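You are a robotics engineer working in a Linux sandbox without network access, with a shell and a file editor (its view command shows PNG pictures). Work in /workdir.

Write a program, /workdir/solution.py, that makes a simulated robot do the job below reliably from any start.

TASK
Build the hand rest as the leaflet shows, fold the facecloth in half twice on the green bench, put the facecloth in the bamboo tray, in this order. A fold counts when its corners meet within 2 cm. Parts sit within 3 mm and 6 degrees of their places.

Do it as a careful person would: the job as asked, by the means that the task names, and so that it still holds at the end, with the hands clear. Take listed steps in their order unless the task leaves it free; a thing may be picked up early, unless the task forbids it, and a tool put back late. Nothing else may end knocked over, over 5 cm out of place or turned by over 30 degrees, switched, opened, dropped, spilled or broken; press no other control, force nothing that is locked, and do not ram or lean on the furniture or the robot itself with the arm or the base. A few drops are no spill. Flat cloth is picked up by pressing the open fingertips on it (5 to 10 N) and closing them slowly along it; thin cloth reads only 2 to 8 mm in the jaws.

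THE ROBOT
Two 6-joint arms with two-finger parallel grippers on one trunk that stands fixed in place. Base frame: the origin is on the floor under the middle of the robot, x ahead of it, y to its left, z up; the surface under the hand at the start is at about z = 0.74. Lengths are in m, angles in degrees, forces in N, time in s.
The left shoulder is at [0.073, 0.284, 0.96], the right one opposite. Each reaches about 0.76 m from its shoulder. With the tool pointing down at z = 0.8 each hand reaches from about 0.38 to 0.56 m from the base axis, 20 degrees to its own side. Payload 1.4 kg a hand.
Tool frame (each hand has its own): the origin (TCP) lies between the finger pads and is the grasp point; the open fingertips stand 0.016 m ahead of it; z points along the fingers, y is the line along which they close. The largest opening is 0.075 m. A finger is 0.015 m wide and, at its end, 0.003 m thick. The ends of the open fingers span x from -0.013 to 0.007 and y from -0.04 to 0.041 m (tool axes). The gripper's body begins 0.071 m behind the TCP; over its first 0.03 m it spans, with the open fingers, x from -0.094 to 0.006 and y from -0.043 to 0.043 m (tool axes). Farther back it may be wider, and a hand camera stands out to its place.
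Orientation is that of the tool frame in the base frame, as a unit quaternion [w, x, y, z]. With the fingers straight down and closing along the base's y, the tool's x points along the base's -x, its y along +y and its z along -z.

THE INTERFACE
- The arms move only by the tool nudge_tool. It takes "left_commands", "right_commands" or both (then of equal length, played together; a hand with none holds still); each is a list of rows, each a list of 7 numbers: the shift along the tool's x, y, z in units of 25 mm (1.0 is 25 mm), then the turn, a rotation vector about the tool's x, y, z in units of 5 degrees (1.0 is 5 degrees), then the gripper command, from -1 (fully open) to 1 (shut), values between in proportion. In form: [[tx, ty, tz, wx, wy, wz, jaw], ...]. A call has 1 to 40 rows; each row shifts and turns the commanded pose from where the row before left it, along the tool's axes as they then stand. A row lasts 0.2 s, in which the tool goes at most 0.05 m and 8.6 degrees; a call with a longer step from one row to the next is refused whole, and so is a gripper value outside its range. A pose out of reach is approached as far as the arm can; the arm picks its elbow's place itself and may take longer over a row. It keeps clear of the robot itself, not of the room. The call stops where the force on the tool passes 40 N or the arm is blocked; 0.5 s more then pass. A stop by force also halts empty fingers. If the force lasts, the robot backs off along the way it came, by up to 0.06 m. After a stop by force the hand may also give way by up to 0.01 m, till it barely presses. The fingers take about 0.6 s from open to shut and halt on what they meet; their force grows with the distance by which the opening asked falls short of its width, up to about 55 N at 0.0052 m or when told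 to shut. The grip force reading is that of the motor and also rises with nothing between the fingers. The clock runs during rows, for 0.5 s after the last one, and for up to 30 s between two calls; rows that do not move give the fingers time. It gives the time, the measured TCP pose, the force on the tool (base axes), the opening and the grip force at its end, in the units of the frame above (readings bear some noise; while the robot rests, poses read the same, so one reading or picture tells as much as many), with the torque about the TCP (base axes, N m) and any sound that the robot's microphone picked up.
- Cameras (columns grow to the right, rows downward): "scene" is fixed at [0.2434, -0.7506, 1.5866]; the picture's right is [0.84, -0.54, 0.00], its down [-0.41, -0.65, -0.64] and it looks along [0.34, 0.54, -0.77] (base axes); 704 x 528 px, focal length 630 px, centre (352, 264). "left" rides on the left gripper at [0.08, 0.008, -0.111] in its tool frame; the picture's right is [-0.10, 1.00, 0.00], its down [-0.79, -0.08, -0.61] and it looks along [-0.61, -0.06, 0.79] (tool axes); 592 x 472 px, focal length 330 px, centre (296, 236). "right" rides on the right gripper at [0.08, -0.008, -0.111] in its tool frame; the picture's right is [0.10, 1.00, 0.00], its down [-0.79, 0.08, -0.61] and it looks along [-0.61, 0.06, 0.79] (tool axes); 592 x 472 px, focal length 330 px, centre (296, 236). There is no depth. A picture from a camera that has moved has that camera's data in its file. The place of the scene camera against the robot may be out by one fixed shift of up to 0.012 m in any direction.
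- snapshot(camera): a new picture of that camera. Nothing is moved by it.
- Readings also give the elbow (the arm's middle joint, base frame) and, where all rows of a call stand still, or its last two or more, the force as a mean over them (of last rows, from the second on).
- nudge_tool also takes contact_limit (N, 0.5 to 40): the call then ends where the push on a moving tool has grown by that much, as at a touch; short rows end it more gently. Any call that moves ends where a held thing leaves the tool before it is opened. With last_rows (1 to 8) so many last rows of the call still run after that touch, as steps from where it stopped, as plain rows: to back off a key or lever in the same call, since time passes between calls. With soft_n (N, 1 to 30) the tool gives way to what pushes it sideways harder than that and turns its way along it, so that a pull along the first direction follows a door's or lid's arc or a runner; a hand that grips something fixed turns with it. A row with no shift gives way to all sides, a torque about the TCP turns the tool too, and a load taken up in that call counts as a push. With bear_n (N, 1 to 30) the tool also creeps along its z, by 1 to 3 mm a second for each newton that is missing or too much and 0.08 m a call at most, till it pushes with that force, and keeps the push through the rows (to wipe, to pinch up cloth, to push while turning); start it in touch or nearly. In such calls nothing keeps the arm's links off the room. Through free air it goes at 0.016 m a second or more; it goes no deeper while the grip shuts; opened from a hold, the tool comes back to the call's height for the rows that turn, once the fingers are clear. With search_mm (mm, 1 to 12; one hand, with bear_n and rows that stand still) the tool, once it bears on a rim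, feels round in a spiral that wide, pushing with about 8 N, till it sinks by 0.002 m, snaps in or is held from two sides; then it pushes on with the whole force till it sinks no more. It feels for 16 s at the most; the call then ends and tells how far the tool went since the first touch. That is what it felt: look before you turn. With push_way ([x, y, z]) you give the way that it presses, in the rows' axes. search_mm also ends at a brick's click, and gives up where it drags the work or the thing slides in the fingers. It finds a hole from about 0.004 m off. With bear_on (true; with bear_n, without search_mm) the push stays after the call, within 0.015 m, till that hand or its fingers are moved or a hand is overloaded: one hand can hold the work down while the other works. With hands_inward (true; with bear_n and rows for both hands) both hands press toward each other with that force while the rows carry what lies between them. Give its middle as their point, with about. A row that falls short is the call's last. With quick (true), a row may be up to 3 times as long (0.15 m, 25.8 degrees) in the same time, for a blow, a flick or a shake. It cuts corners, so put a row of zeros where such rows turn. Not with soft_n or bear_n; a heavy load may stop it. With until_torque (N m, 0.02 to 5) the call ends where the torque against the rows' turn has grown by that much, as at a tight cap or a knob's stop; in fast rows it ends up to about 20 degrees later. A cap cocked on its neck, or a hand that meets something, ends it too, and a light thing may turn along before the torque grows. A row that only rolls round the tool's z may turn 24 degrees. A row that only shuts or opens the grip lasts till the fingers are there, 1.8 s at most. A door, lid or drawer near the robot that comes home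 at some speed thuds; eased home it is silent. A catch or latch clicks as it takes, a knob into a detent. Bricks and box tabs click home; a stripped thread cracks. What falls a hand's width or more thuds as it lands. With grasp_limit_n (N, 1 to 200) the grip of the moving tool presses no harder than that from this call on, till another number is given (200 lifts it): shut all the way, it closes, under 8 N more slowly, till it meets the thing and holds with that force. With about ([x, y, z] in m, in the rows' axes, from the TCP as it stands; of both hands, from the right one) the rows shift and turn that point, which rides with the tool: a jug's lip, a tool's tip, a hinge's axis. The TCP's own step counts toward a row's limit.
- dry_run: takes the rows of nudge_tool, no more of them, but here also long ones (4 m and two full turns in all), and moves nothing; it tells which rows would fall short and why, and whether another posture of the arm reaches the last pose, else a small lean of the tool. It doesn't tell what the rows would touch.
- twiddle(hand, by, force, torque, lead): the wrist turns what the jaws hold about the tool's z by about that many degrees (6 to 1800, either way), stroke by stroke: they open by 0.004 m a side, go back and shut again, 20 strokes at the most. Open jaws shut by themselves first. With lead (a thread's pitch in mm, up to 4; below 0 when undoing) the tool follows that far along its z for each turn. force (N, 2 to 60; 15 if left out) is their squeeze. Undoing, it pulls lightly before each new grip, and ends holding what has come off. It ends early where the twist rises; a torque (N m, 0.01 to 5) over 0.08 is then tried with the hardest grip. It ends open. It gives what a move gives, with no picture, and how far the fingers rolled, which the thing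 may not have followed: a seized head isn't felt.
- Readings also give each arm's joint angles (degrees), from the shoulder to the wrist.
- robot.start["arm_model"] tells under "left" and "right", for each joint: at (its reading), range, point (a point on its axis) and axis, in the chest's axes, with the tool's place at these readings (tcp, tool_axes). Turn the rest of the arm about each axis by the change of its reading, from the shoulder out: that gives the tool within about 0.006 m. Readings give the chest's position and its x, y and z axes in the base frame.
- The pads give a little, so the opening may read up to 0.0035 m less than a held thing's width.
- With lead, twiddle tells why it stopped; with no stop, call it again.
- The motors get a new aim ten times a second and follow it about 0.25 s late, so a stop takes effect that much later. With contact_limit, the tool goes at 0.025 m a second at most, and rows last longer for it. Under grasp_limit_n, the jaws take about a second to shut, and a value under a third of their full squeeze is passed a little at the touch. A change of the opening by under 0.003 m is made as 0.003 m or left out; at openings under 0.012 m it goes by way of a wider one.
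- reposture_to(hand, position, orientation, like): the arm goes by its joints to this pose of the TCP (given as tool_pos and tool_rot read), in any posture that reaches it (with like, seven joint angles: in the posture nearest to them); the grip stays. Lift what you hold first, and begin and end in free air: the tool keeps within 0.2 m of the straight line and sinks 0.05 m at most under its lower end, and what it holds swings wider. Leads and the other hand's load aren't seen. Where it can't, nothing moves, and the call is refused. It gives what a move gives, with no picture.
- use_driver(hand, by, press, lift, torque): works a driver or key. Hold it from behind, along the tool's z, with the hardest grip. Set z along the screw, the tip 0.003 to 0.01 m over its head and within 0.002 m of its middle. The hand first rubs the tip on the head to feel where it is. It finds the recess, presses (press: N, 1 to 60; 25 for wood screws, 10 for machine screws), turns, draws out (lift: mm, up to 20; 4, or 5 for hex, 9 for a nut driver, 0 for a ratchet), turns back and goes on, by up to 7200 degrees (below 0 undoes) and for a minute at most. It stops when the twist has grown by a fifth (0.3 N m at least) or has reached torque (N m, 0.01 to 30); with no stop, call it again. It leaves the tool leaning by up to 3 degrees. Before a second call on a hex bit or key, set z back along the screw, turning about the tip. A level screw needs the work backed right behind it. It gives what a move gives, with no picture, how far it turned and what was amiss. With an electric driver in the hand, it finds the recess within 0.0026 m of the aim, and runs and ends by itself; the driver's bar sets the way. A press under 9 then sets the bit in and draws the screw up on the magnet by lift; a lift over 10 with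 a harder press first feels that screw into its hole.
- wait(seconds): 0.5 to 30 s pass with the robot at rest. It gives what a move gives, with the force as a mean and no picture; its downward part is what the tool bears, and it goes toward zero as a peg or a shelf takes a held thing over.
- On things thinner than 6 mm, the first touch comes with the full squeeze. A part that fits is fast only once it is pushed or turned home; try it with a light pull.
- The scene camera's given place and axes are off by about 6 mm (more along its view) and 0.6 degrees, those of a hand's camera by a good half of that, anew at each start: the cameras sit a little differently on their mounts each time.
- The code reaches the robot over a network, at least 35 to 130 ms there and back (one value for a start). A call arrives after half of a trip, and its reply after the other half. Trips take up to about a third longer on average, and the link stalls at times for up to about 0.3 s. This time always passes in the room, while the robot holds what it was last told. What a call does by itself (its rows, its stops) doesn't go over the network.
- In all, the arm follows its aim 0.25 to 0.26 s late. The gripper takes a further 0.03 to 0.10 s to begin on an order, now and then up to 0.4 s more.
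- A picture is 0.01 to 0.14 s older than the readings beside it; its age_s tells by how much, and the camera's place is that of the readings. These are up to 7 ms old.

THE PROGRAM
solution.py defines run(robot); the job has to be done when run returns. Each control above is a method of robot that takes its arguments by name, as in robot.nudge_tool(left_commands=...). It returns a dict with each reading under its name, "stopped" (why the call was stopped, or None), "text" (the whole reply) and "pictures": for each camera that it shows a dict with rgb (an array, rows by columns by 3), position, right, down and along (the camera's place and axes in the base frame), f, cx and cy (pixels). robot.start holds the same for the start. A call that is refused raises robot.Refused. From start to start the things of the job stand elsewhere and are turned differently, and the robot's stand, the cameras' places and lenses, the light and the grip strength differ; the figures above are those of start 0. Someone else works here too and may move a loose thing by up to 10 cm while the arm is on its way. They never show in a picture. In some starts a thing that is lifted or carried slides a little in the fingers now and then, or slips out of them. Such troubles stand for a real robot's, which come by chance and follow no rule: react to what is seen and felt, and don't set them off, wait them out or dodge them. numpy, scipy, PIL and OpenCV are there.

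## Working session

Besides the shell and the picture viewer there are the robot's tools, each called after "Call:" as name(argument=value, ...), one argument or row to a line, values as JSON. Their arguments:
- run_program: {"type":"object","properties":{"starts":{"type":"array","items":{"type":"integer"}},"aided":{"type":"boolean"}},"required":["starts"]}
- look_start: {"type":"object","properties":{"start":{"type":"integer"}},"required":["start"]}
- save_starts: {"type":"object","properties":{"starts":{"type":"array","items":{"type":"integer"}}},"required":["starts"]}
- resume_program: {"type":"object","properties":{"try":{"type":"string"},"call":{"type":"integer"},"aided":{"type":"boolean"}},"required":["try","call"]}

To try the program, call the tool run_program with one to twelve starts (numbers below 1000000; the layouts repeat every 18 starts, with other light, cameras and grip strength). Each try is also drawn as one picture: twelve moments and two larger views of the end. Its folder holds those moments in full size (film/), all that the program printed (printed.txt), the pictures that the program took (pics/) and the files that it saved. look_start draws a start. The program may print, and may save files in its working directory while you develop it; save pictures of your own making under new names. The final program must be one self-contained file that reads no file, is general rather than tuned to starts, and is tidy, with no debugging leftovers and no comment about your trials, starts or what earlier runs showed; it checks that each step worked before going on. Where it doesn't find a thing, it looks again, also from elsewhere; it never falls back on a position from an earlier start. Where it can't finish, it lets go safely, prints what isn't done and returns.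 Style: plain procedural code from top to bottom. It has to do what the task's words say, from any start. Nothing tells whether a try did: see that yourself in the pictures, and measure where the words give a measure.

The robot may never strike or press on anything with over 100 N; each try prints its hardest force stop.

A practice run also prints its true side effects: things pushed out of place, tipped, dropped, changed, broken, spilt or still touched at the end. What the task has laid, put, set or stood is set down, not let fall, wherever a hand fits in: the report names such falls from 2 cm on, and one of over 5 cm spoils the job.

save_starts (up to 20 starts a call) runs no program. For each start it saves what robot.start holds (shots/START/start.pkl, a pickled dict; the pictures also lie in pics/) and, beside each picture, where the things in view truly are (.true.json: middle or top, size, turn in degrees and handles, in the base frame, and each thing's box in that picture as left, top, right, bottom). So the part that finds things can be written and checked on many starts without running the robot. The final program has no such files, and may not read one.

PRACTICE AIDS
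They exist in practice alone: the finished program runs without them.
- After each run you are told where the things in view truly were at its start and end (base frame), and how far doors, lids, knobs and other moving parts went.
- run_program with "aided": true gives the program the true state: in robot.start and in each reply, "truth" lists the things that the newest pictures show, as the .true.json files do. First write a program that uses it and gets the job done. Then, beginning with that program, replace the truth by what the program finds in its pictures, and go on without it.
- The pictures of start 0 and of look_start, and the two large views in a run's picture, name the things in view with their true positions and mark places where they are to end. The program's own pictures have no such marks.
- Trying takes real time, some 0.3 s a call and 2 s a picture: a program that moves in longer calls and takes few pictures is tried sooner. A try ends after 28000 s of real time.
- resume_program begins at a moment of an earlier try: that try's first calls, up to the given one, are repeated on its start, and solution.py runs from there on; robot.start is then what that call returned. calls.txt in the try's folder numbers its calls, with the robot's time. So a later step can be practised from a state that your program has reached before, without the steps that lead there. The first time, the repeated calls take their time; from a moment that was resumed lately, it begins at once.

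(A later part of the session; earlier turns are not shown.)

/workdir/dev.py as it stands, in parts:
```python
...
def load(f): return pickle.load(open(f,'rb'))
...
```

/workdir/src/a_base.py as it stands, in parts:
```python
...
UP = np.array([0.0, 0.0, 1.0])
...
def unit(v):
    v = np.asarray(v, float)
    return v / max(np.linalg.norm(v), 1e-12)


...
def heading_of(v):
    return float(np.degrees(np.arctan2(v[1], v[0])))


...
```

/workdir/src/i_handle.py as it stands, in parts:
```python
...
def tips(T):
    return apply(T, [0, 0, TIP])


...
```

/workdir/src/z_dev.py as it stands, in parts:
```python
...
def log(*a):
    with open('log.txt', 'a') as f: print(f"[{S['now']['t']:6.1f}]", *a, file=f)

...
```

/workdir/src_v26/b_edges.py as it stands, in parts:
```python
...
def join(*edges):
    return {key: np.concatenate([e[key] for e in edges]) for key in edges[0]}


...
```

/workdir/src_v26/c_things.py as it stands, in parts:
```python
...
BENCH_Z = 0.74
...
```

```bash
cd /workdir; cat src/g_build.py
```

```text
# ---------------------------------------------------------------- the hand rest

GRIP_HEIGHT = dict(leg=0.010, bridge=0.0025, cushion=0.0045)
BRIDGE = 2


def locate_tray(hand, guesses, load=None):
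    """Look where the tray is thought to be, and round about, till all of it is seen; calibrate the hand on it."""
    spots = list(guesses) + [np.array([x, y * np.sign(S["arm"][hand]["base"][1]), BENCH_Z])
                             for x, y in ((0.42, 0.3), (0.42, 0.05), (0.35, 0.5), (0.55, 0.2))]
    for _ in range(8):
        if not spots:
            break
        travel(hand, vantage(hand, spots.pop(0), 0.40), load, MAX_OPENING if load is None else None)
        view = look(hand)
        fit = search_tray(view)
        log('locate', hand, fit['share'], fit['count'], fit['T'][:3, 3])  #dev
        if fit["share"] > 0.78 and fit["count"] > (250 if S["built"] else 330):
            moved = offset(tray(), fit["T"])
            if not S["bamboo"] or hand in S["bamboo"] or np.linalg.norm(moved[:2]) > 0.06 or abs(moved[5]) > 0.2:
                loosen(TRAY, np.eye(3), 0.0)
                S["x"][TRAY] = [*fit["T"][:2, 3], np.radians(heading_of(fit["T"][:3, 0]))]
            if see_tray(view, part_boxes(), fit["T"])["good"]:
                if hand not in S["bamboo"]:
                    note_bamboo(view)
                if hand in S["bamboo"]:
                    return view
        if fit["share"] > 0.7 and len(guesses) < 4:
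            guesses = [*guesses, fit["T"][:3, 3]]
            spots.insert(0, fit["T"][:3, 3] + 0.03 * way(120 * len(guesses)))
    raise Unfinished("the tray was not found")


def find_tray(start):
    """First finding of the tray, beginning with what the pictures at the start suggest."""
    views = [hand_view(hand, start["pictures"][hand]) for hand in HANDS] + [view_of(start["pictures"]["scene"])]
    fit = max((search_tray(view) for view in views), key=lambda fit: fit["merit"] + fit["count"] / 3000)
    hand = min(HANDS, key=lambda h: np.linalg.norm(fit["T"][:3, 3] - S["arm"][h]["base"]))
    park(other(hand))
    return locate_tray(hand, [fit["T"][:3, 3]])


def tray_view(hand, more=()):
    """A picture from where the hand is, set right by the tray; None if the tray is not where it was."""
    view = look(hand)
    fit = see_tray(view, part_boxes() + list(more))
    log('  tray', round(fit['share'], 2), fit['count'])  #dev
    return view if fit["good"] or fit["count"] < 60 else None


def overview(hand, swing=0.0, aside=(0, 0, 0), distance=0.36, more=()):
    if hand in S["bamboo"]:
        travel(hand, vantage(hand, tray()[:3, 3] + aside, distance, swing), width=MAX_OPENING)
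        view = tray_view(hand, more)
        if view:
            return view
    return locate_tray(hand, [tray()[:3, 3]])


def alike(a, b, within=0.012):
    return a["kind"] == b["kind"] and np.linalg.norm(a["T"][:3, 3] - b["T"][:3, 3]) < within


def on_tray(part):
    return bool((np.abs(part["T"][:2, 3]) < np.array(TRAY_SIZE[:2]) / 2).all())


def believable(part):
    """What looks like a part off the tray counts once it is seen from two sides; nothing counts that near looks have belied twice."""
    twice = any(alike(part, old, 0.008) and np.linalg.norm(part["eye"] - old["eye"]) > 0.06 for old in S["glimpsed"])
    S["glimpsed"].append(dict(part))
    return (on_tray(part) or twice) and sum(alike(part, gone) for gone in S["mistaken"]) < 2


def note_parts(view):
    """Bring the list of loose parts up to date with a picture."""
    built = [(tray() @ part["T"], SIZE[part["kind"]]) for part in S["built"].values()]
    for kind in SIZE:
        found = list(filter(believable, [dict(kind=kind, T=inverse(tray()) @ T, eye=view["T"][:3, 3]) for T in find_parts(view, kind, built)]))
        missed = [part for part in S["loose"] if part["kind"] == kind and not any(alike(part, new, 0.035) for new in found)]
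        left = sum(seat[0] == kind for index, seat in enumerate(SEATS) if index not in S["built"])
        S["loose"] = [part for part in S["loose"] if part["kind"] != kind] + sorted(found + missed, key=on_tray, reverse=True)[:left]
    log('  loose', [(p['kind'][0], mm(p['T'][:3, 3]).tolist(), round(float(p['T'][2, 2]), 1)) for p in S['loose']])  #dev


def loose_parts(hand, kind):
    """The known loose parts of this kind; while parts are missing, look for them from several sides."""
    looks = [(30, (0, 0, 0)), (-30, (0, 0, 0)), (35, 0.13 * way(-90)), (-35, 0.13 * way(90)), (0, 0.14 * way(180)), (0, 0.12 * way(0))]
    for count, (swing, aside) in enumerate(looks + [(None, None)]):
        parts = [part for part in S["loose"] if part["kind"] == kind]
        if parts and (count >= 2 or len(S["loose"]) + len(S["built"]) == len(SEATS)):
            return parts
        if swing is None:
            raise Unfinished("no loose %s was found" % kind)
        if count == 3:
            S["mistaken"].clear()
        note_parts(overview(hand, swing, aside))


def seat_pose(index):
    """Where a part is to sit; a cushion's place goes by the bridge as it was last seen."""
    kind, middle, _ = SEATS[index]
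    if kind == "cushion" and BRIDGE in S["built"]:
        return tray() @ S["built"][BRIDGE]["T"] @ frame(np.eye(3), np.subtract(middle, SEATS[BRIDGE][1]))
    return tray() @ frame(np.eye(3), middle)


def likes(kind, T):
    """The poses that look the same as T and leave the part's y axis level."""
    if kind != "leg":
        return [T @ frame(turn(UP, yaw), 0) for yaw in (0, 180)]
    axis = T[:3, 2] * np.sign(T[2, 2] or 1)
    if axis[2] > 0.9:
        return [frame(np.column_stack([np.cross(y, axis), y, axis]), T[:3, 3])
                for y in (unit(np.cross(axis, way(yaw))) for yaw in range(0, 360, 15))]
    return [frame(np.column_stack([np.cross(y, z), y, z]), T[:3, 3])
            for z in (axis, -axis) for y in (unit(np.cross(UP, axis)), unit(np.cross(axis, UP)))]


def grip_on(kind, pitch):
    """The tool's pose in the frame of a part that it holds."""
    T = down_pose([0, 0, GRIP_HEIGHT[kind] + 0.012 * (abs(pitch) > 45)], 0, pitch)
    return shifted(T, 0.002 * T[:3, 0] - (0.008 - 0.002 * (kind == "leg")) * T[:3, 2])


def jaws_for(kind):
    return min(SIZE[kind][1] + 0.022, MAX_OPENING)


def awkwardness(hand, T, width, boxes):
    """Cost of working at a pose: little reach or room left, a leaning tool, little of the tray in view."""
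    lean = np.degrees(np.arccos(np.clip(-T[2, 2], -1, 1)))
    if lean > 66:
        return 1e4
    reach = min(slack(hand, T, width), slack(hand, shifted(T, 0.05 * UP), width) + 2)
    if reach < -18:
        return 1e3 - reach
    room = clearance(apply(T, gripper_points(width)), boxes)
    c = apply(inverse(T @ S["mount"][hand]) @ tray(), TRAY_EDGES["p"][::6])
    u, v = (c[:, :2] / np.maximum(c[:, 2:], 0.01)).T
    seen = ((np.abs(u) < 0.88) & (v > -0.7) & (v < 0.4 * np.abs(u) - 0.1)).mean()
    return 15 * max(0, 9 - reach) + 3e4 * max(0, 0.002 - room) + lean / 2 + 0.05 * abs(joints(hand, T)[0][5]) + 40 * max(0, 0.4 - seen)


def plan_grip(hand, part, index):
    """The grip that best suits both taking the part and seating it: cost, the tool in the part's frame, the part."""
    kind, boxes, plans = part["kind"], obstacles(part), []
    T = tray() @ part["T"]
    for pitch in range(-25, 36, 5) if abs(T[2, 2]) > 0.9 else [-65, -60, -55, -50, 50, 55, 60, 65]:
        grip = grip_on(kind, pitch)
        put = min(awkwardness(hand, G @ grip, SIZE[kind][1] + 0.012, boxes) for G in likes(kind, seat_pose(index)))
        plans += [(put + awkwardness(hand, P @ grip, jaws_for(kind), boxes), inverse(T) @ P @ grip, part) for P in likes(kind, T)]
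    return min(plans, key=lambda plan: plan[0])


def follow_part(hand, part):
    """Look at a loose part from near by; False if it is no longer there."""
    view = tray_view(hand)
    if not view:
        return False
    doubt = spread(0.003, 0.003, 0.002, 2, 2, 3) if part.get("perched") else spread(0.004, 0.004, 0.0005, 0.3, 0.3, 3)
    fit = fit_part(view, part["kind"], tray() @ part["T"], doubt, part_boxes(part))
    log('  part', round(fit['share'], 2), fit['count'], round(fit['colour'], 2), mm(offset(tray() @ part['T'], fit['T'])), off_truth(part['kind'], fit['T']))  #dev
    if fit["good"]:
        part["T"] = inverse(tray()) @ fit["T"]
    else:
        S["mistaken"].append(part)
    return fit["good"]


def forget(part):
    S["loose"] = [known for known in S["loose"] if known is not part]


def holding(hand, kind):
    return SIZE[kind][1] - 0.009 < opening(hand) < SIZE[kind][1] + 0.004


def take_part(hand, part, grip):
    """Pick a part up; gives its pose in the tool's frame, or None if it was gone or is not held."""
    kind = part["kind"]
    goal = lambda height=0.0: shifted(tray() @ part["T"] @ grip, height * UP)
    travel(hand, goal(0.05), width=jaws_for(kind))
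    there = follow_part(hand, part)
    if there:
        correct(hand, goal(0.03))
        there = not correct(hand, goal())["stopped"]
        settle(hand, goal(), 0.002)
        there = there and follow_part(hand, part)
    forget(part)
    if there:
        settle(hand, goal(), 0.003)
        held = inverse(here(hand)) @ tray() @ part["T"]
        squared = Rotation.from_rotvec(np.cross(held[:3, :3] @ grip[:3, 1], [0, 1, 0])).as_matrix()
        set_jaws(hand, 0.0, 4)
        show('closed', hand)  #dev
        if holding(hand, kind):
            return frame(squared @ held[:3, :3], held[:3, 3] * [1, 0, 1])
        set_jaws(hand, jaws_for(kind), 3)
    go(hand, shifted(here(hand), 0.06 * UP), speed=0.1)
    return None


def in_hand(view, kind, held):
    """How the part lies in the fingers, and whether it has slid from where it was held."""
    tool, T = view["tool"], view["tool"] @ held
    edges = edges_of(kind, min(1.0, (opening(view["hand"]) + 0.0013) / SIZE[kind][1]))
    near = fit_edges(view, edges, T, in_axes(held[:3, :3], spread(0.001, 0.001, 0.001, 0.5, 0.7, 0.5)), scales=SCALES[2:])
    far = best_fit(view, edges, T, in_axes(held[:3, :3], spread(0.007, 0.001, 0.007, 0.5, 8, 0.5)), (), 8, 0.95, (-0.5, 0.5, -1, 1))
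    worth = [fit["share"] + colour_match(view, kind, fit["T"], []) for fit in (near, far)]
    slid = near["share"] < 0.65 and far["share"] > 0.7 and (worth[1] > worth[0] + 0.25 or far["share"] > max(0.93, near["share"] + 0.4))
    log('  hand', [(round(f['share'], 2), f['count'], round(w, 2), mm(np.kron(np.eye(2), held[:3, :3]) @ offset(T, f['T']))[[0, 2, 4]].tolist()) for f, w in zip((near, far), worth)], 'SLID' * int(slid), off_truth(kind, (far if slid else near)['T']))  #dev
    return inverse(tool) @ (far if slid else near)["T"], slid


def see_bridge(view, blockers):
    """Bring the seated bridge's pose up to date, for it has some play on its legs."""
    bridge, seat = S["built"][BRIDGE], seat_pose(BRIDGE)
    fit = best_fit(view, edges_of("bridge"), tray() @ bridge["T"], spread(0.001, 0.001, 0.0005, 0.2, 0.2, 0.4), blockers + part_boxes(bridge))
    log('  bridge', round(fit['share'], 2), fit['count'], mm(offset(seat, fit['T'])), off_truth('bridge', fit['T']))  #dev
    if fit["share"] > 0.6 and fit["count"] > 30 and np.linalg.norm(offset(seat, fit["T"])[:3]) < 0.005:
        bridge["T"] = inverse(tray()) @ fit["T"]


def seat_part(hand, index, held):
    """Carry the part to its place and sink it in; True if it was felt to go home, None if it left the fingers on the way."""
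    kind, _, depth = SEATS[index]
    if held[2, 2] > 0:
        held = held @ frame(turn([1, 0, 0], 180), 0)
    spin = inverse(seat_pose(index)) @ min(likes(kind, seat_pose(index)), key=lambda G: awkwardness(
        hand, G @ inverse(held), SIZE[kind][1] + 0.012, obstacles()))
    taken = held
    goal = lambda gap: shifted(seat_pose(index) @ spin @ inverse(held), (depth + gap) * UP)
    travel(hand, goal(0.016), apply(held, SURFACE[kind][::3]), speed=0.13)
    for attempt in range(4):
        for gap in (0.011, 0.007, 0.004):
            if not holding(hand, kind):
                return None
            view = tray_view(hand, [(here(hand) @ held, SIZE[kind])])
            if not view:
                view = locate_tray(hand, [tray()[:3, 3]], apply(held, SURFACE[kind][::3]))
                travel(hand, goal(0.016), apply(held, SURFACE[kind][::3]), speed=0.13)
                continue
            held, slid = in_hand(view, kind, taken)
            taken = held if slid else taken
            if kind == "cushion":
                see_bridge(view, [(view["tool"] @ held, SIZE[kind])])
            correct(hand, goal(gap))
        for _ in range(4):
            if np.linalg.norm((here(hand) @ held)[:2, 3] - seat_pose(index)[:2, 3]) > 0.0007:
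                correct(hand, goal(0.003))
        log('  over', mm(offset(seat_pose(index) @ spin, here(hand) @ held)))  #dev
        if np.linalg.norm((here(hand) @ held)[:2, 3] - seat_pose(index)[:2, 3]) > 0.004 and attempt < 3:
            continue
        if attempt % 2 == 0:
            move(hand, shifted(S["aim"][hand], -(depth + 0.022) * UP), speed=0.03)
        else:
            play({hand: [S["aim"][hand]] * 5}, bear_n=12, search_mm=4, push_way=list(map(float, -pose(hand)[2, :3])))
        high = (here(hand) @ held)[2, 3] - seat_pose(index)[2, 3]
        show('pressed', hand); log('  high', round(high * 1000, 1), mm(offset(seat_pose(index) @ spin, here(hand) @ held)))  #dev
        ease_off(hand)
        show('eased', hand)  #dev
        if high < max(0.25 * depth, 0.002) or attempt == 3:
            return bool(high < max(0.25 * depth, 0.002))
        rise(hand, depth + 0.012 - high)


def misfit(view, index):
    """By how much the part's outline lies off its place in the picture (None if little of it is seen), and its pose."""
    kind, seat = SEATS[index][0], seat_pose(index)
    others = [(shifted(B, -0.0015 * UP), size) for B, size in part_boxes() if np.linalg.norm(B[:3, 3] - seat[:3, 3]) > 0.01]
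    others += [(tray() @ frame(np.eye(3), TRAY_BOXES[0][0]), TRAY_BOXES[0][1])]
    fit = fit_part(view, kind, seat, spread(0.003, 0.003, 0.003, 2.5, 2.5, 2), others)
    X, u, across, _ = seen_edges(view, edges_of(kind), fit["T"], others)
    if len(X) < 30:
        return None, fit["T"]
    shift = ((u - project(view, apply(seat @ inverse(fit["T"]), X))) * across).sum(1)
    off = np.percentile(np.abs(shift) * np.linalg.norm(X - view["T"][:3, 3], axis=1) / view["f"], 90)
    log('  sits', index, round(fit['share'], 2), fit['count'], round(fit['colour'], 2), mm(offset(seat, fit['T'])), 'off', round(off * 1000, 1), in_tray(kind))  #dev
    return off if fit["share"] > 0.6 and (fit["colour"] > 0.2 or fit["share"] > 0.8) else np.inf, fit["T"]


def inspect(hand, indices):
    """Look at these parts from the side of the rest; one that two pictures show out of place counts as loose again."""
    seat = seat_pose(BRIDGE)
    swing = wrap(heading_of(seat[:3, 1]) - heading_of(seat[:3, 3] - S["arm"][hand]["base"]), 180)
    swing = float(np.clip(swing, -45, 45))
    doubted = {index: [] for index in indices}
    for turned in (swing, 0.4 * swing - 25 * np.sign(swing or 1), 0.7 * swing):
        view = overview(hand, turned, 0.8 * (seat[:3, 3] - tray()[:3, 3]), 0.28)
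        if max(S["built"]) > BRIDGE:
            see_bridge(view, [])
        for index in list(doubted):
            off, T = misfit(view, index)
            if off is not None:
                doubted[index].append((off, T))
                if off < (0.0036 if S["built"][index]["home"] else 0.0017):
                    del doubted[index]
        if all(len(sightings) >= 2 for sightings in doubted.values()):
            break
    for index, sightings in doubted.items():
        if sightings:
            off, T = min(sightings, key=lambda sighting: sighting[0])
            part = S["built"].pop(index)
            if np.isfinite(off):
                S["loose"].append(dict(part, T=inverse(tray()) @ T, perched=True))
    return view


def build_hand_rest(hand):
    for _ in range(14):
        missing = [index for index in range(len(SEATS)) if index not in S["built"]]
        if not missing:
            return
        index, kind = missing[0], SEATS[missing[0]][0]
        parts = loose_parts(hand, kind)
        parts = [part for part in parts if part.get("perched")] or parts
        cost, grip, part = min((plan_grip(hand, part, index) for part in parts), key=lambda plan: plan[0])
        log('=====', index, kind, hand, round(cost), mm(part['T'][:3, 3]), 'lean', np.degrees(np.arccos(min(1, -grip[2, 2]))).round())  #dev
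        if cost > 1000:
            forget(part)
            continue
        held = take_part(hand, part, grip)
        if held is not None:
            home = seat_part(hand, index, held)
            set_jaws(hand, SIZE[kind][1] + 0.014, 3)
            rise(hand, 0.05)
            if home is not None:
                S["built"][index] = dict(kind=kind, T=inverse(tray()) @ seat_pose(index), home=home)
                loosen(TRAY, np.diag([0.001, 0.001, 0.007]) ** 2)
                inspect(hand, [k for k in S["built"] if SEATS[k][0] == kind])
        if index not in S["built"] and not any(part.get("perched") for part in S["loose"]):
            note_parts(overview(hand))
    raise Unfinished("the hand rest is not complete")
```

```bash
cd /workdir; ls -d runs/* | grep -v "^runs/0[34][0-9]_start1[0-9][0-9]" | awk -F_ '{print $1}' | uniq -c | awk '$1==1{print $2}' | while read r; do d=$(ls -d ${r}_*); echo $d $(stat -c %y $d/log.txt 2>/dev/null | cut -c12-19) $(stat -c %w $d/log.txt 2>/dev/null | cut -c12-19) $(head -c 100 $d/log.txt 2>/dev/null| head -1); done; nproc; free -g | head -2; ls exp | tr '\n' ' '
```

```text
runs/002_start0
runs/004_start14
runs/010_start5 20:21:00 20:20:57 [ 3.0] {'stopped': None, 'text': "right hand would fall short: row 24, 25, 26, 27, 28, 29, 30, 31,
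runs/014_start11 21:28:58 21:22:05 [ 131.4] ==== diag25 left lean 0.0 bias [-8.6 6.6 -0. ]
runs/020_start3 23:46:18 23:44:25 [ 342.9] PARAMS src='019_start3'
runs/021_start3 23:49:46 23:47:39 [ 342.9] PARAMS src='019_start3', H=0.075
runs/022_start3 23:52:54 23:50:24 [ 342.9] PARAMS src='019_start3', roll=35
runs/023_start3 23:55:56 23:53:40 [ 342.9] PARAMS src='019_start3', H=0.14
runs/024_start3 00:11:59 00:05:25 [ 342.9] PARAMS src='019_start3', across=0.06, H=0.09, lifts=[('left',3,20,-1),('left',3,20,-1)]
runs/025_start3 00:19:03 00:12:49 [ 342.9] PARAMS src='019_start3', across=0.04, H=0.09, lifts=[('left',3,40,-1),('left',3,40,-1)]
runs/027_start0 01:13:33 01:13:05 [ 22.5] cut short: ['the arm would meet the other arm; short by 0.011 m and 1.0 degrees']
runs/028_start0
runs/029_start0
runs/030_start0
runs/033_start19 02:50:36 02:45:42 [ 372.7] down 15.5 0.1 7.4
2
               total        used        free      shared  buff/cache   available
Mem:               3           0           3           0           0           3
agg15.py ba.py c1.py c2.py calib.py calib2.py col.py common.py dims.py dims2.py e1.py e10.py e11.py e12.py e13.py e14.py e15.py e16.py e17.py e18.py e19.py e2.py e20.py e21.py e22.py e23.py e3.py e4.py e5.py e6.py e7.py e8.py e9.py f1.py f10.py f2.py f3.py f4.py f5.py f6.py f7.py f8.py f9.py finger.py k30.py k31.py k32.py k33.py k34.py k35.py k36.py k37.py k38.py k39.py k40.py k41.py k42.py k43.py k44.py k45.py k46.py k47.py k48.py k49.py k50.py k51.py k52.py k53.py k54.py k55.py k56.py k57.py k58.py k59.py k60.py k61.py k62.py l1.sh l2.sh lay.py layout0.pkl layout1.pkl layout10.pkl layout11.pkl layout12.pkl layout13.pkl layout14.pkl layout15.pkl layout16.pkl layout17.pkl layout2.pkl layout3.pkl layout4.pkl layout5.pkl layout6.pkl layout7.pkl layout8.pkl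 layout9.pkl lens.py m1.pkl m1.py m2.py m3.py m4.py m5.py m6.py m7.py m8.py m9.py mock.py n1.py n2.py n3.py n4.py n5.py n6.py n7.py n8.py none.py o1.py o2.py o3.py o4.py o5.py o6.py o7.py o8.py o9.py p1.py p2.py q1.py q2.py q3.py q4.py q5.py q6.py q7.py q8.py q9.py queue.txt r1.py r2.py s1.py s2.py states.pkl t1.py t10.py t11.py t12.py t13.py t14.py t15.py t16.py t17.py t18.py t19.py t2.py t3.py t4.py t5.py t6.py t7.py t8.py t9.py trayfits.pkl undefined.py v1.py v10.py v11.py v12.py v13.py v14.py v15.py v16.py v17.py v2.py v3.py v4.py v5.py v6.py v7.py v8.py v9.py 
```

```bash
cd /workdir; cat src/f_reach.py; cat build.sh; cat exp/none.py; tail -5 runs/041_start150/calls.txt | cut -c1-200
```

```text
# ---------------------------------------------------------------- moving among things

def box_points(low, high, step):
    grid = np.stack(np.meshgrid(*[np.linspace(a, b, int((b - a) / step) + 2) for a, b in zip(low, high)]), -1).reshape(-1, 3)
    return grid[(np.isclose(grid, low) | np.isclose(grid, high)).any(1)]


FINGER_POINTS = np.vstack([FINGER_OUT[:1], FINGER_IN[:2], walk(FINGER_OUT, 0.008)[0], walk(FINGER_IN, 0.008)[0]])
BODY_POINTS = np.vstack([box_points((-0.094, -0.055, -0.10), (0.008, 0.055, -0.071), 0.022),
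                         box_points((-0.08, -0.036, -0.21), (-0.008, 0.036, -0.13), 0.04),
                         box_points((0.03, -0.025, -0.135), (0.10, 0.025, -0.095), 0.03)])


def gripper_points(width):
    finger = FINGER_POINTS + [0, width / 2, 0]
    return np.vstack([finger, finger * [1, -1, 1], BODY_POINTS])


OPEN_GRIPPER = gripper_points(MAX_OPENING)


def slack(hand, T, width=MAX_OPENING):
    """Degrees left to the nearest joint stop; a nearly straight arm and the robot's own stand count as stops."""
    arm, (q, stretch), points = S["arm"][hand], joints(hand, T), apply(T, gripper_points(width))
    q = q - np.degrees(S["x"][ARM[hand]][JOINTS]) * [arm["sign"], 1, 1, 1, arm["sign"], arm["sign"]]
    stand = np.maximum(np.maximum(points[:, 0] - 0.167, points[:, 2] - 0.877), np.abs(points[:, 1]) - 0.425).min()
    column = np.linalg.norm(points[:, :2] - arm["base"][:2], axis=1).min() - 0.078
    elbow = 150 + 16 * ramp(T[2, 3], 0.9, 0.84) - q[2]
    return min((q - arm["range"][:, 0]).min(), (arm["range"][:, 1] - q).min(), elbow, 1000 * min(stretch - 0.008, stand, column))


def within_reach(hand, T):
    """T, with the tool leaning outward as little as the arm needs to get there."""
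    axis = way(heading_of(T[:3, 3] - S["arm"][hand]["base"]) - 90)
    options = [frame(turn(axis, lean) @ T[:3, :3], T[:3, 3]) for lean in range(0, 43, 3)]
    return max(options, key=lambda P: min(slack(hand, P), 3.0))


def rest_box():
    """The room that the finished hand rest takes up."""
    return tray() @ frame(np.eye(3), REST_BOX[0]), REST_BOX[1]


def obstacles(but=None):
    if not S["bamboo"]:
        return []
    parts = [rest_box()] if len(S["built"]) == len(SEATS) else part_boxes(but)
    return parts + [(tray() @ frame(np.eye(3), middle), size) for middle, size in TRAY_BOXES]


def gap_to(points, B, size):
    gap = np.abs((points - B[:3, 3]) @ B[:3, :3]) - np.array(size) / 2
    return (np.linalg.norm(np.maximum(gap, 0), axis=1) + np.minimum(gap.max(1), 0)).min()


def clearance(points, boxes):
    """The least distance from these points to the boxes and the bench."""
    return min([points[:, 2].min() - BENCH_Z] + [gap_to(points, *box) for box in boxes])


def go(hand, *goals, **options):
    """Straight legs to true poses."""
    return move(hand, *[reading_for(hand, goal) for goal in goals], **options)


def travel(hand, goal, load=None, width=None, speed=0.2, but=None):
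    """Rise as little as is needed to clear everything, swing over, and come down to goal."""
    boxes, points = obstacles(but), gripper_points(max(S["jaw"][hand], opening(hand), width or 0))
    if S["cloth"]:
        boxes.append((frame(np.eye(3), S["cloth"]["middle"]), (0.36, 0.36, 0.07)))
    points = points if load is None else np.vstack([points, load])
    for _ in range(3):
        start, sag = here(hand), max((S["aim"][hand] - pose(hand))[2, 3], 0)
        for height in np.arange(min(start[2, 3], goal[2, 3]), 1.2, 0.01):
            A, B = (within_reach(hand, shifted(T, UP * (height - T[2, 3]))) if height > T[2, 3] else T for T in (start, goal))
            path = sweep(hand, A, B)
            checks = [blend(P, Q, s) for P, Q in zip([A] + path, path) for s in (0, 0.5, 1)]
            if all(clearance(apply(T, points), boxes) > 0.014 + sag for T in checks):
                break
        A, B = reading_for(hand, A), reading_for(hand, B)
        if height > start[2, 3] and width and start[2, 3] < BENCH_Z + 0.06:
            move(hand, A, speed=speed)
        reply = move(hand, *[A][:int(height > start[2, 3])], *sweep(hand, A, B), speed=speed, width=width)
        if not (reply["short"] or reply["stopped"]) or np.linalg.norm(pose(hand)[:3, 3] - B[:3, 3]) < 0.02:
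            return go(hand, goal, speed=speed) if height > goal[2, 3] else reply
    return reply


def correct(hand, goal):
    """Add what the soft arm still lacks of goal to its command."""
    miss = offset(pose(hand), reading_for(hand, goal))
    return move(hand, S["aim"][hand] @ nudge(miss), speed=0.06)


def settle(hand, goal, within=0.0012, tries=3):
    for _ in range(tries):
        miss = offset(here(hand), goal)
        if np.linalg.norm(miss[:3]) + 0.04 * np.linalg.norm(miss[3:]) < within or correct(hand, goal)["stopped"]:
            break


def ease_off(hand):
    """Take the push off what the hand bears on: a stop on touch sets its command to where it is."""
    for _ in range(3):
        if move(hand, shifted(S["aim"][hand], -0.008 * UP), speed=0.02, contact_limit=0.5)["stopped"]:
            break


def rise(hand, height, speed=0.08):
    """Lift straight up by at least about this much."""
    top = pose(hand)[2, 3] + height
    for _ in range(4):
        if pose(hand)[2, 3] < top - 0.006:
            reply = move(hand, shifted(S["aim"][hand], (top - pose(hand)[2, 3]) * UP), speed=speed)
            if reply["stopped"] or reply["short"]:
                break


def vantage(hand, target, distance, swing=0.0):
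    """A pose from which the hand's camera sees target above the fingers, or as near to one as the arm gets."""
    base, options = S["arm"][hand]["base"], []
    for more in np.arange(0, 0.3, 0.03):
        for pitch in range(-20, 45, 5):
            T = down_pose([0, 0, 0], heading_of(target - base) + swing, pitch)
            T = shifted(T, target - apply(T @ S["mount"][hand], (distance + more) * unit([0, -0.27, 1])))
            room = min(slack(hand, T) - 8, 500 * (np.linalg.norm((T[:3, 3] - base)[:2]) - 0.16), 500 * (T[0, 3] - 0.16))
            options.append((abs(pitch) + 300 * more - 20 * min(room, 0), T))
    return min(options, key=lambda option: option[0])[1]


def parking(hand):
    base = S["arm"][hand]["base"]
    heading = 45 * np.sign(base[1])
    return down_pose(base * [1, 1, 0] + 0.24 * way(heading) + 0.97 * UP, heading)


def park(hand):
    if np.linalg.norm(here(hand)[:3, 3] - parking(hand)[:3, 3]) > 0.04:
        travel(hand, parking(hand), width=MAX_OPENING, speed=0.25)


def other(hand):
    return HANDS[1 - HANDS.index(hand)]
#!/bin/bash
# usage: build.sh exp/file.py  -> solution.py = library + dev helpers + experiment
cd /workdir
cat src/[a-y]_*.py src/z_dev.py "$1" > solution.py && python3 -c "import ast;ast.parse(open('solution.py').read())"
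python3 exp/undefined.py solution.py

452 730.9 s snapshot
453 734.9 s nudge_tool
454 735.0 s snapshot
455 737.1 s nudge_tool
456 737.2 s snapshot
```

```bash
cd /workdir; python -c "import mujoco" 2>&1 | tail -1; cat > exp/s3.py <<'E'
# per-layer offsets through the bench trials
import re,glob,sys,numpy as np
for d in sorted(sum([glob.glob(f'/workdir/runs/{r}_start*') for r in sys.argv[1].split(',')],[])):
    on=False
    for l in open(d+'/log.txt'):
        w=l[9:].split()
        if not w: continue
        if w[0]=='tray' and on: break
        if w[0]=='TRUTH' and w[1] in('folded','pinched','raised','laid','opened','tried'):
            E=np.array(eval(re.search(r'\[\[.*?\]\]',l)[0]),float)
            if w[1]=='folded': order=np.argsort(E[:,2]); F=E
            if on and w[1] in ('pinched','laid','tried') and np.ptp(E[:,:2],axis=0).max()<60:
                E=E[order]; print('     %-8s'%w[1][:6],' '.join('(%3d %3d %3d)'%tuple(e) for e in E-[*E[0,:2],740]))
        if w[0]=='VARIANT':
            if not on: E=F[order]; print(d[-3:],'%-9s'%'start',' '.join('(%3d %3d %3d)'%tuple(e) for e in E-[*E[0,:2],740]))
            on=True
        if on and w[0]=='shut': print('   o%.1f'%(1000*float(w[-1])),end='\r' if 0 else '\n')
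E
python exp/s3.py 041 | awk '/^   o/{o=$1;next}{print $0, o; o=""}' | sed -n 1,200p | grep -A100 "^150" | cut -c1-90
```

```text
150 start     (  0   0   3) ( 10   5  10) (  7  12  26) ( -4   4  30) 
     pinche   (  0   0   5) ( 17   6  16) ( 20  11  21) ( 14  15  35) o8.0
     laid     (  0   0  12) ( 29  22  14) ( 32  21  22) ( 25  20  44) 
     tried    (  0   0   3) ( 18  19   7) ( 21  16  16) (  9  -3  19) 
     pinche   (  0   0  15) ( 14  -1   6) ( 19  -1  12) (  9  -7  36) o7.0
     tried    (  0   0   3) ( 21  21   3) ( 25  17  14) ( 14  -1  12) o2.7
     pinche   (  0   0  10) ( 23   0   3) ( 26  -1  17) (  7  -5  18) o7.7
     laid     (  0   0  14) ( 20  10   3) ( 27   7  18) (  9  -3  22) 
     tried    (  0   0   3) ( 21  25   3) ( 29  17  11) ( 18  -3   6) 
151 start     (  0   0   3) ( 11   1   8) ( 12   6  20) ( -7   4  24) 
     pinche   (  0   0  25) ( 12  -3  33) ( 10   2  38) ( -7   2  40) o8.4
     laid     (  0   0  29) ( 12  -1  33) ( 12   4  38) ( -6   3  44) 
     tried    (  0   0   3) ( 10   3   7) ( 11   7  19) ( -9   2  23) 
     pinche   (  0   0  22) ( 13   2  26) ( 15  15  35) ( -7  11  40) o8.8
     laid     (  0   0  16) ( 14   7  24) ( 16  17  30) ( -5  14  38) 
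     tried    (  0   0   3) ( 11   4   8) ( 12   7  19) ( -6   1  23) 
     pinche   (  0   0  19) ( 10   2  25) ( 11   2  29) ( -8  -1  28) o8.4
     laid     (  0   0  26) ( 11   3  32) ( 11   5  36) ( -7   1  35) 
     tried    (  0   0   5) ( 11   5  10) ( 12   7  20) ( -3   1  32) 
152 start     (  0   0   3) ( 13   4   9) ( 10  11  23) ( -5   7  29) 
     pinche   (  0   0   5) ( 16   5  12) ( 17  11  16) (  0   9  36) o7.2
     laid     (  0   0   3) ( 13   3   5) ( 15   7  12) (  3 -12  36) 
     tried    (  0   0   3) ( 14   0   7) ( 14   4  14) (  2 -23  22) 
     pinche   (  0   0   3) (  6   2   5) ( 13  11  20) ( -1  -1  46) o8.6
     pinche   (  0   0   3) ( 16   1   3) ( 14   5  10) ( 11 -11  34) o7.2
     pinche   (  0   0   5) ( 12   9   3) ( 15  12  18) (  5  -1  26) o8.8
     tried    (  0   0   3) ( 12   5   3) ( 13   7  14) (  6 -19  11) 
     pinche   (  0   0   3) ( 13   5   9) ( 15  12  16) (  4   8  22) o7.2
157 start     (  0   0   3) (  9   4  10) ( -8  -6  21) (  4   2  23) 
     pinche   (  0   0  14) ( 13   3  12) ( -7  -2  43) (  7  -3  26) o8.4
     laid     (  0   0   3) ( 21   0  17) ( -1   3  56) ( 18   2  36) 
     tried    (  0   0   3) ( 19  -4   7) (  1 -24  25) ( 15 -12  15) 
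     pinche   (  0   0   1) ( 25   5   9) ( 10  -5  42) ( 23   1  25) o8.4
     pinche   (  0   0   3) ( 19   5   6) ( 17   3  46) ( 23   9  19) o6.5
     pinche   (  0   0   9) ( 17   1  11) ( 17   2  42) ( 19   6  23) o9.1
     laid     (  0   0  17) ( 19  16  24) ( 14   9  58) ( 19  17  36) 
     tried    (  0   0   3) ( 18  19   5) ( 17  -1  21) ( 20  16  13) 
     pinche   (  0   0  13) ( 18   4  10) (  9   2  44) ( 17   5  23) o8.0
     laid     (  0   0  27) ( 17   9  26) (  8   7  59) ( 16   7  38) 
     tried    (  0   0   3) ( 17  17   6) ( 16  -1  21) ( 19  15  14) 
158 start     (  0   0   3) ( 14   0   7) (  7   0  20) ( -8   0  28) 
     pinche   (  0   0   3) ( 11   2   4) ( 16   7  28) (  2  15  42) o9.0
     laid     (  0   0   3) ( 28  12  10) ( 26   7  41) ( 16  12  50) 
     tried    (  0   0   3) ( 33  12   5) ( 31  -4  18) ( 13 -15  30) 
     pinche   (  0   0   3) ( 35  11   7) ( 36   5  32) ( 20   4  48) o6.4
     pinche   (  0   0   2) ( 28   9   3) ( 32  -1  18) ( 18  -5  41) o5.9
160 start     (  0   0   4) ( 10   2   9) ( 10   8  25) ( -5   2  25) 
     pinche   (  0   0  14) (  7   0  22) (  9   3  24) (  0   3  41) o8.4
     laid     (  0   0   9) ( 12  -1  23) ( 11  -2  29) (  5   0  49) 
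     tried    (  0   0   3) (  7  -2   9) (  6  -4  17) ( -7 -19  17) 
     pinche   (  0   0   3) (  7  -3   8) (  5  -2  21) ( -7   2  36) o12.9
```

```bash
cd /workdir; cat > exp/s4.py <<'E'
# where the fingers stood, relative to the true corners
exec(open('/workdir/dev.py').read())
import glob,sys
for d in sorted(sum([glob.glob(f'/workdir/runs/{r}_start*') for r in sys.argv[1].split(',')],[])):
    fs=sorted(glob.glob(d+'/snap_*')); last=None
    for i,f in enumerate(fs):
        if not f.endswith('scene_pinched.pkl'): continue
        r=pickle.load(open(f,'rb')); t=r['S'].get('touch',{}).get('right')
        if not t or t[1]['tilt']<16 or t[1]['width']<0.05: continue
        T,grip,force,tr,inward=t
        c=[x for x in tr if x['name']=='facecloth']
        if not c: continue
        C=np.array(c[0]['own_corners']); C=C[np.argsort(C[:,2])]
        y=T[:3,1]*np.sign(T[:3,1]@inward); inner=tips(T)+y*grip['width']/2; outer=tips(T)-y*grip['width']/2
        n=unit(y*[1,1,0]); a=np.cross(n,UP)
        C2=np.array([x for x in r['truth'] if x['name']=='facecloth'][0]['own_corners'])[np.argsort(np.array(c[0]['own_corners'])[:,2])]
        print(d[-3:],'%4d'%r['now']['t'],'tilt',grip['tilt'],'h%4d'%heading_of(-T[:3,0]),'in%4d'%heading_of(n),'depth',((inner-C)@n*1000).round().astype(int),'along',((C-inner)@a*1000).round().astype(int),'z %.0f %.0f'%(1000*(outer[2]-BENCH_Z),1000*(inner[2]-BENCH_Z)),'o%.1f'%(1000*r['now']['right_opening']),'cz',((C2[:,2]-BENCH_Z)*1000).round().astype(int))
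E
python exp/s4.py 039,040,041
```

```text
130  994 tilt 17 h  20 in 120 depth [35 40 32 27] along [-13  -4   7  -9] z 5 23 o8.6 cz [19 31 39 51]
133  631 tilt 17 h   6 in 108 depth [36 34 36 38] along [-23  -7  -8 -16] z 5 22 o7.8 cz [ 7 25 38 45]
135 1282 tilt 17 h  24 in 126 depth [48 49 45 39] along [ 0  9 15  5] z 3 20 o7.9 cz [19 26 37 38]
136 1441 tilt 17 h  23 in 124 depth [35 44 30 36] along [-17   5  10  -1] z 3 21 o8.2 cz [14 20 30 42]
141 1649 tilt 20 h  23 in 124 depth [37 45 44 41] along [-24  -1  17 -19] z 6 27 o6.6 cz [ 3 16 24  9]
144  760 tilt 21 h   5 in 101 depth [17  7 29 25] along [31 45 37 25] z -0 20 o14.2 cz [ 3 16 17 41]
144  828 tilt 21 h   0 in  90 depth [-19  10  18  11] along [ 78  75 -72  68] z -2 18 o8.3 cz [ 3  3  7 38]
145  863 tilt 24 h  -9 in 100 depth [44 44 46 46] along [ 9 14 26 19] z 6 29 o8.0 cz [17  8 34 52]
145  886 tilt 21 h  -7 in 100 depth [15 32 28 36] along [18 26 44 32] z 6 26 o8.8 cz [ 8 12 23 53]
145  908 tilt 21 h  -6 in  99 depth [44 28 41 52] along [37 28 53 43] z 7 26 o12.3 cz [11 14 19 39]
147  679 tilt 21 h  -4 in  86 depth [17  6 18 31] along [61 71 61 54] z -1 19 o8.1 cz [ 4 11 14 48]
148  871 tilt 21 h  -6 in  95 depth [27 30 18 25] along [44 50 54 32] z 6 25 o7.6 cz [ 3 12 16 39]
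148  892 tilt 21 h  -6 in  95 depth [26 27 17 31] along [28 34 44 28] z 5 25 o8.4 cz [ 7 12 16 42]
148  914 tilt 21 h   1 in 105 depth [41 41 35 50] along [26 33 47 26] z 6 26 o7.9 cz [16 14 36 58]
148  956 tilt 21 h -15 in  92 depth [27 20 16 43] along [ 3 16 26  3] z 7 27 o7.6 cz [11 11 15 38]
150  532 tilt 21 h  -9 in  85 depth [41 35 29 37] along [54 64 60 50] z 2 22 o8.0 cz [ 5 16 21 35]
150  581 tilt 27 h  -2 in  91 depth [45 27 30 49] along [ 7 26 29 16] z 2 27 o7.0 cz [15  6 12 36]
150  654 tilt 21 h   2 in  98 depth [22 39 42 26] along [41 17 30 44] z 2 22 o7.5 cz [ 3 10 18 17]
150  704 tilt 21 h  12 in 106 depth [17 35 43 27] along [38 11 27 43] z 1 21 o7.5 cz [ 3  9 19 21]
151  774 tilt 21 h -11 in  81 depth [39 37 32 36] along [20 31 31 13] z 1 21 o8.2 cz [25 33 38 40]
151  824 tilt 21 h  -2 in  87 depth [36 33 29 35] along [31 41 42 22] z 0 20 o8.6 cz [22 26 35 40]
151  874 tilt 27 h  14 in 104 depth [38 37 34 36] along [-3  8 10 -9] z 1 26 o8.0 cz [19 25 29 28]
151  947 tilt 21 h  25 in 115 depth [37 32 31 42] along [15 27 28  8] z 1 21 o8.0 cz [12 28 34 47]
152  617 tilt 27 h -15 in  84 depth [32 27 20 26] along [28 41 37 23] z 4 29 o7.0 cz [ 5 12 16 36]
152  668 tilt 21 h   2 in 101 depth [17 19 16 40] along [ 5 19 20  3] z 4 24 o8.6 cz [ 3  5 20 46]
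152  688 tilt 21 h  -4 in  91 depth [ 0  0 -4 22] along [45 58 58 51] z 3 23 o7.0 cz [ 3  3 10 34]
152  709 tilt 21 h  -3 in  91 depth [ 6 15  6 31] along [51 40 52 47] z 3 23 o8.6 cz [ 3  5 18 26]
152  751 tilt 21 h   0 in  99 depth [18 15 38 14] along [16 29 19 30] z 5 25 o6.4 cz [ 3  9 22 16]
152  807 tilt 21 h  -4 in  85 depth [ 35  20 -10 -10] along [-23  61  60  65] z 1 21 o6.8 cz [ 3 21  3  9]
157  594 tilt 27 h -10 in  80 depth [21 15 28 18] along [40 48 33 44] z -2 23 o8.0 cz [14 12 43 26]
157  644 tilt 21 h  -2 in  87 depth [14 17 25 38] along [15 34 31 17] z -2 18 o8.4 cz [ 1  9 25 42]
157  666 tilt 21 h  -2 in  87 depth [11  9 13 30] along [56 69 70 60] z -2 17 o6.5 cz [ 3  6 19 46]
157  689 tilt 21 h  -2 in  88 depth [21 23 18 32] along [67 79 84 79] z -2 18 o8.7 cz [ 9 11 23 42]
157  740 tilt 21 h  16 in 106 depth [32 19 22 38] along [35 58 59 52] z -3 17 o8.0 cz [13 10 23 44]
157  783 tilt 21 h  22 in 112 depth [34 25 27 41] along [36 59 60 51] z -3 17 o8.7 cz [17 13 25 45]
158  664 tilt 21 h -13 in  79 depth [19 17 18 21] along [57 71 64 49] z -1 19 o8.7 cz [ 3  4 28 42]
158  708 tilt 27 h  -9 in  80 depth [23  6 22 36] along [19 50 51 35] z -2 23 o6.3 cz [ 3  7 32 48]
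158  730 tilt 27 h -10 in  79 depth [18  1 14 30] along [24 46 50 34] z -2 23 o5.8 cz [ 2  3 18 41]
160  651 tilt 21 h -13 in  80 depth [34 30 24 33] along [22 32 31 17] z 2 22 o8.0 cz [14 22 24 41]
160  701 tilt 21 h   0 in  90 depth [23 25 27 42] along [39 46 45 32] z 1 21 o12.6 cz [ 3  8 21 36]
160  757 tilt 21 h -10 in  79 depth [10 35 33 13] along [  30   16 -132   30] z 0 20 o7.0 cz [ 2 12  5  6]
```

```bash
cd /workdir; for s in 144 147 150 151 152 157 158 160; do echo == $s; awk '/VARIANT/{on=1} on && /touched|shut/' runs/041_start$s/log.txt | head -6 | cut -c1-120; done
```

```text
== 144
[ 754.0]   touched right [-0.3  0.9  0.1] 3.7
[ 758.8]   shut right [ 0.4 15.4 -2.4] [-1.0, -4.0, 6.9] 0.0144
[ 822.5]   touched right [-0.9 -0.6 -1.5] 3.1
[ 826.9]   shut right [-0.5 15.9 -4.2] [-0.4, -2.5, 7.5] 0.0085
== 147
[ 673.1]   touched right [ 0.1 -0.1 -0.6] 2.3
[ 677.8]   shut right [ 8.  16.5 -2.7] [-0.9, -3.5, 8.5] 0.0084
[ 723.4]   touched right [1.1 1.4 1.1] 2.6
[ 727.9]   shut right [-0.2 14.4 -6.1] [-1.5, -2.3, 5.0] 0.0071
[ 742.2]   touched right [2.  1.1 1.5] 3.8
[ 746.5]   shut right [ 3.4 -1.5 -3. ] [-0.6, -0.6, 2.2] 0.0018
== 150
[ 525.7]   touched right [3.1 1.1 2.2] 3.7
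[ 530.7]   shut right [ 9.9 20.2  0.3] [-2.1, -2.8, 7.3] 0.008
[ 574.9]   touched right [0.2 1.  2.2] 3.1
[ 579.5]   shut right [ 5.7 19.7 -2.9] [-0.6, -2.0, 5.5] 0.007
[ 593.4]   touched right [-0.9 -0.5  1.8] 3.7
[ 597.8]   shut right [ 2.4 20.2 -0.6] [0.0, -1.3, 7.3] 0.0032
== 151
[ 767.0]   touched right [2.5 1.4 1.4] 2.6
[ 772.0]   shut right [ 9.7 20.   4.8] [-1.1, -2.0, 7.7] 0.0084
[ 817.9]   touched right [-0.7  0.   0.3] 2.9
[ 822.4]   shut right [ 8.7 18.4 -0.1] [3.0, -2.0, 7.5] 0.0088
[ 867.9]   touched right [-0.4  0.8  0.7] 2.8
[ 872.4]   shut right [-3.1 17.1 -3.7] [-0.9, -2.1, 6.6] 0.0084
== 152
[ 612.1]   touched right [0.6 0.1 3.9] 3.7
[ 616.4]   shut right [3.7 3.4 5. ] [1.2, 0.3, 0.9] 0.0072
[ 662.2]   touched right [ 0.6 -1.1  4.1] 5.2
[ 666.2]   shut right [ 4.2 24.3  4.6] [-0.9, -2.7, 4.7] 0.0086
[ 682.2]   touched right [1.7 1.7 2.9] 3.2
[ 686.6]   shut right [ 9.  23.2  2.9] [-0.6, -2.9, 7.1] 0.0072
== 157
[ 588.2]   touched right [ 1.   0.7 -1.7] 3.7
[ 593.0]   shut right [11.  17.  -5.3] [-1.0, -2.4, 6.9] 0.0084
[ 638.4]   touched right [ 0.4  0.7 -1.9] 4.0
[ 642.7]   shut right [ 5.3 19.4 -3.8] [-0.1, -2.9, 7.0] 0.0084
[ 660.5]   touched right [-0.4 -0.4 -2.5] 3.2
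[ 664.8]   shut right [ 7.7 26.5 -0.5] [-0.1, -0.7, 7.2] 0.0065
== 158
[ 657.4]   touched right [-0.8  0.3 -0.5] 2.4
[ 662.6]   shut right [ 6.9 13.9 -2.9] [-1.8, -3.2, 7.3] 0.009
[ 701.8]   touched right [ 0.9  1.5 -1.7] 3.3
[ 706.3]   shut right [10.1 20.8 -2.7] [-1.6, -2.7, 7.3] 0.0064
[ 723.8]   touched right [-0.8  0.4 -1.8] 3.1
[ 728.5]   shut right [ 7.9 17.2 -3.4] [-1.6, -3.7, 7.1] 0.0059
== 160
[ 643.7]   touched right [-0.   0.3  2.3] 2.2
[ 648.7]   shut right [ 6.3 14.1 -0. ] [-1.8, -3.4, 8.5] 0.0084
[ 695.7]   touched right [-0.   1.3  0.7] 5.2
[ 700.4]   shut right [ 3.9 20.7  1.4] [-0.4, -2.1, 6.3] 0.0129
[ 751.5]   touched right [0.2 1.5 0.3] 3.5
[ 755.8]   shut right [ 8.7 19.2 -2.6] [-0.3, -2.3, 7.2] 0.007
```

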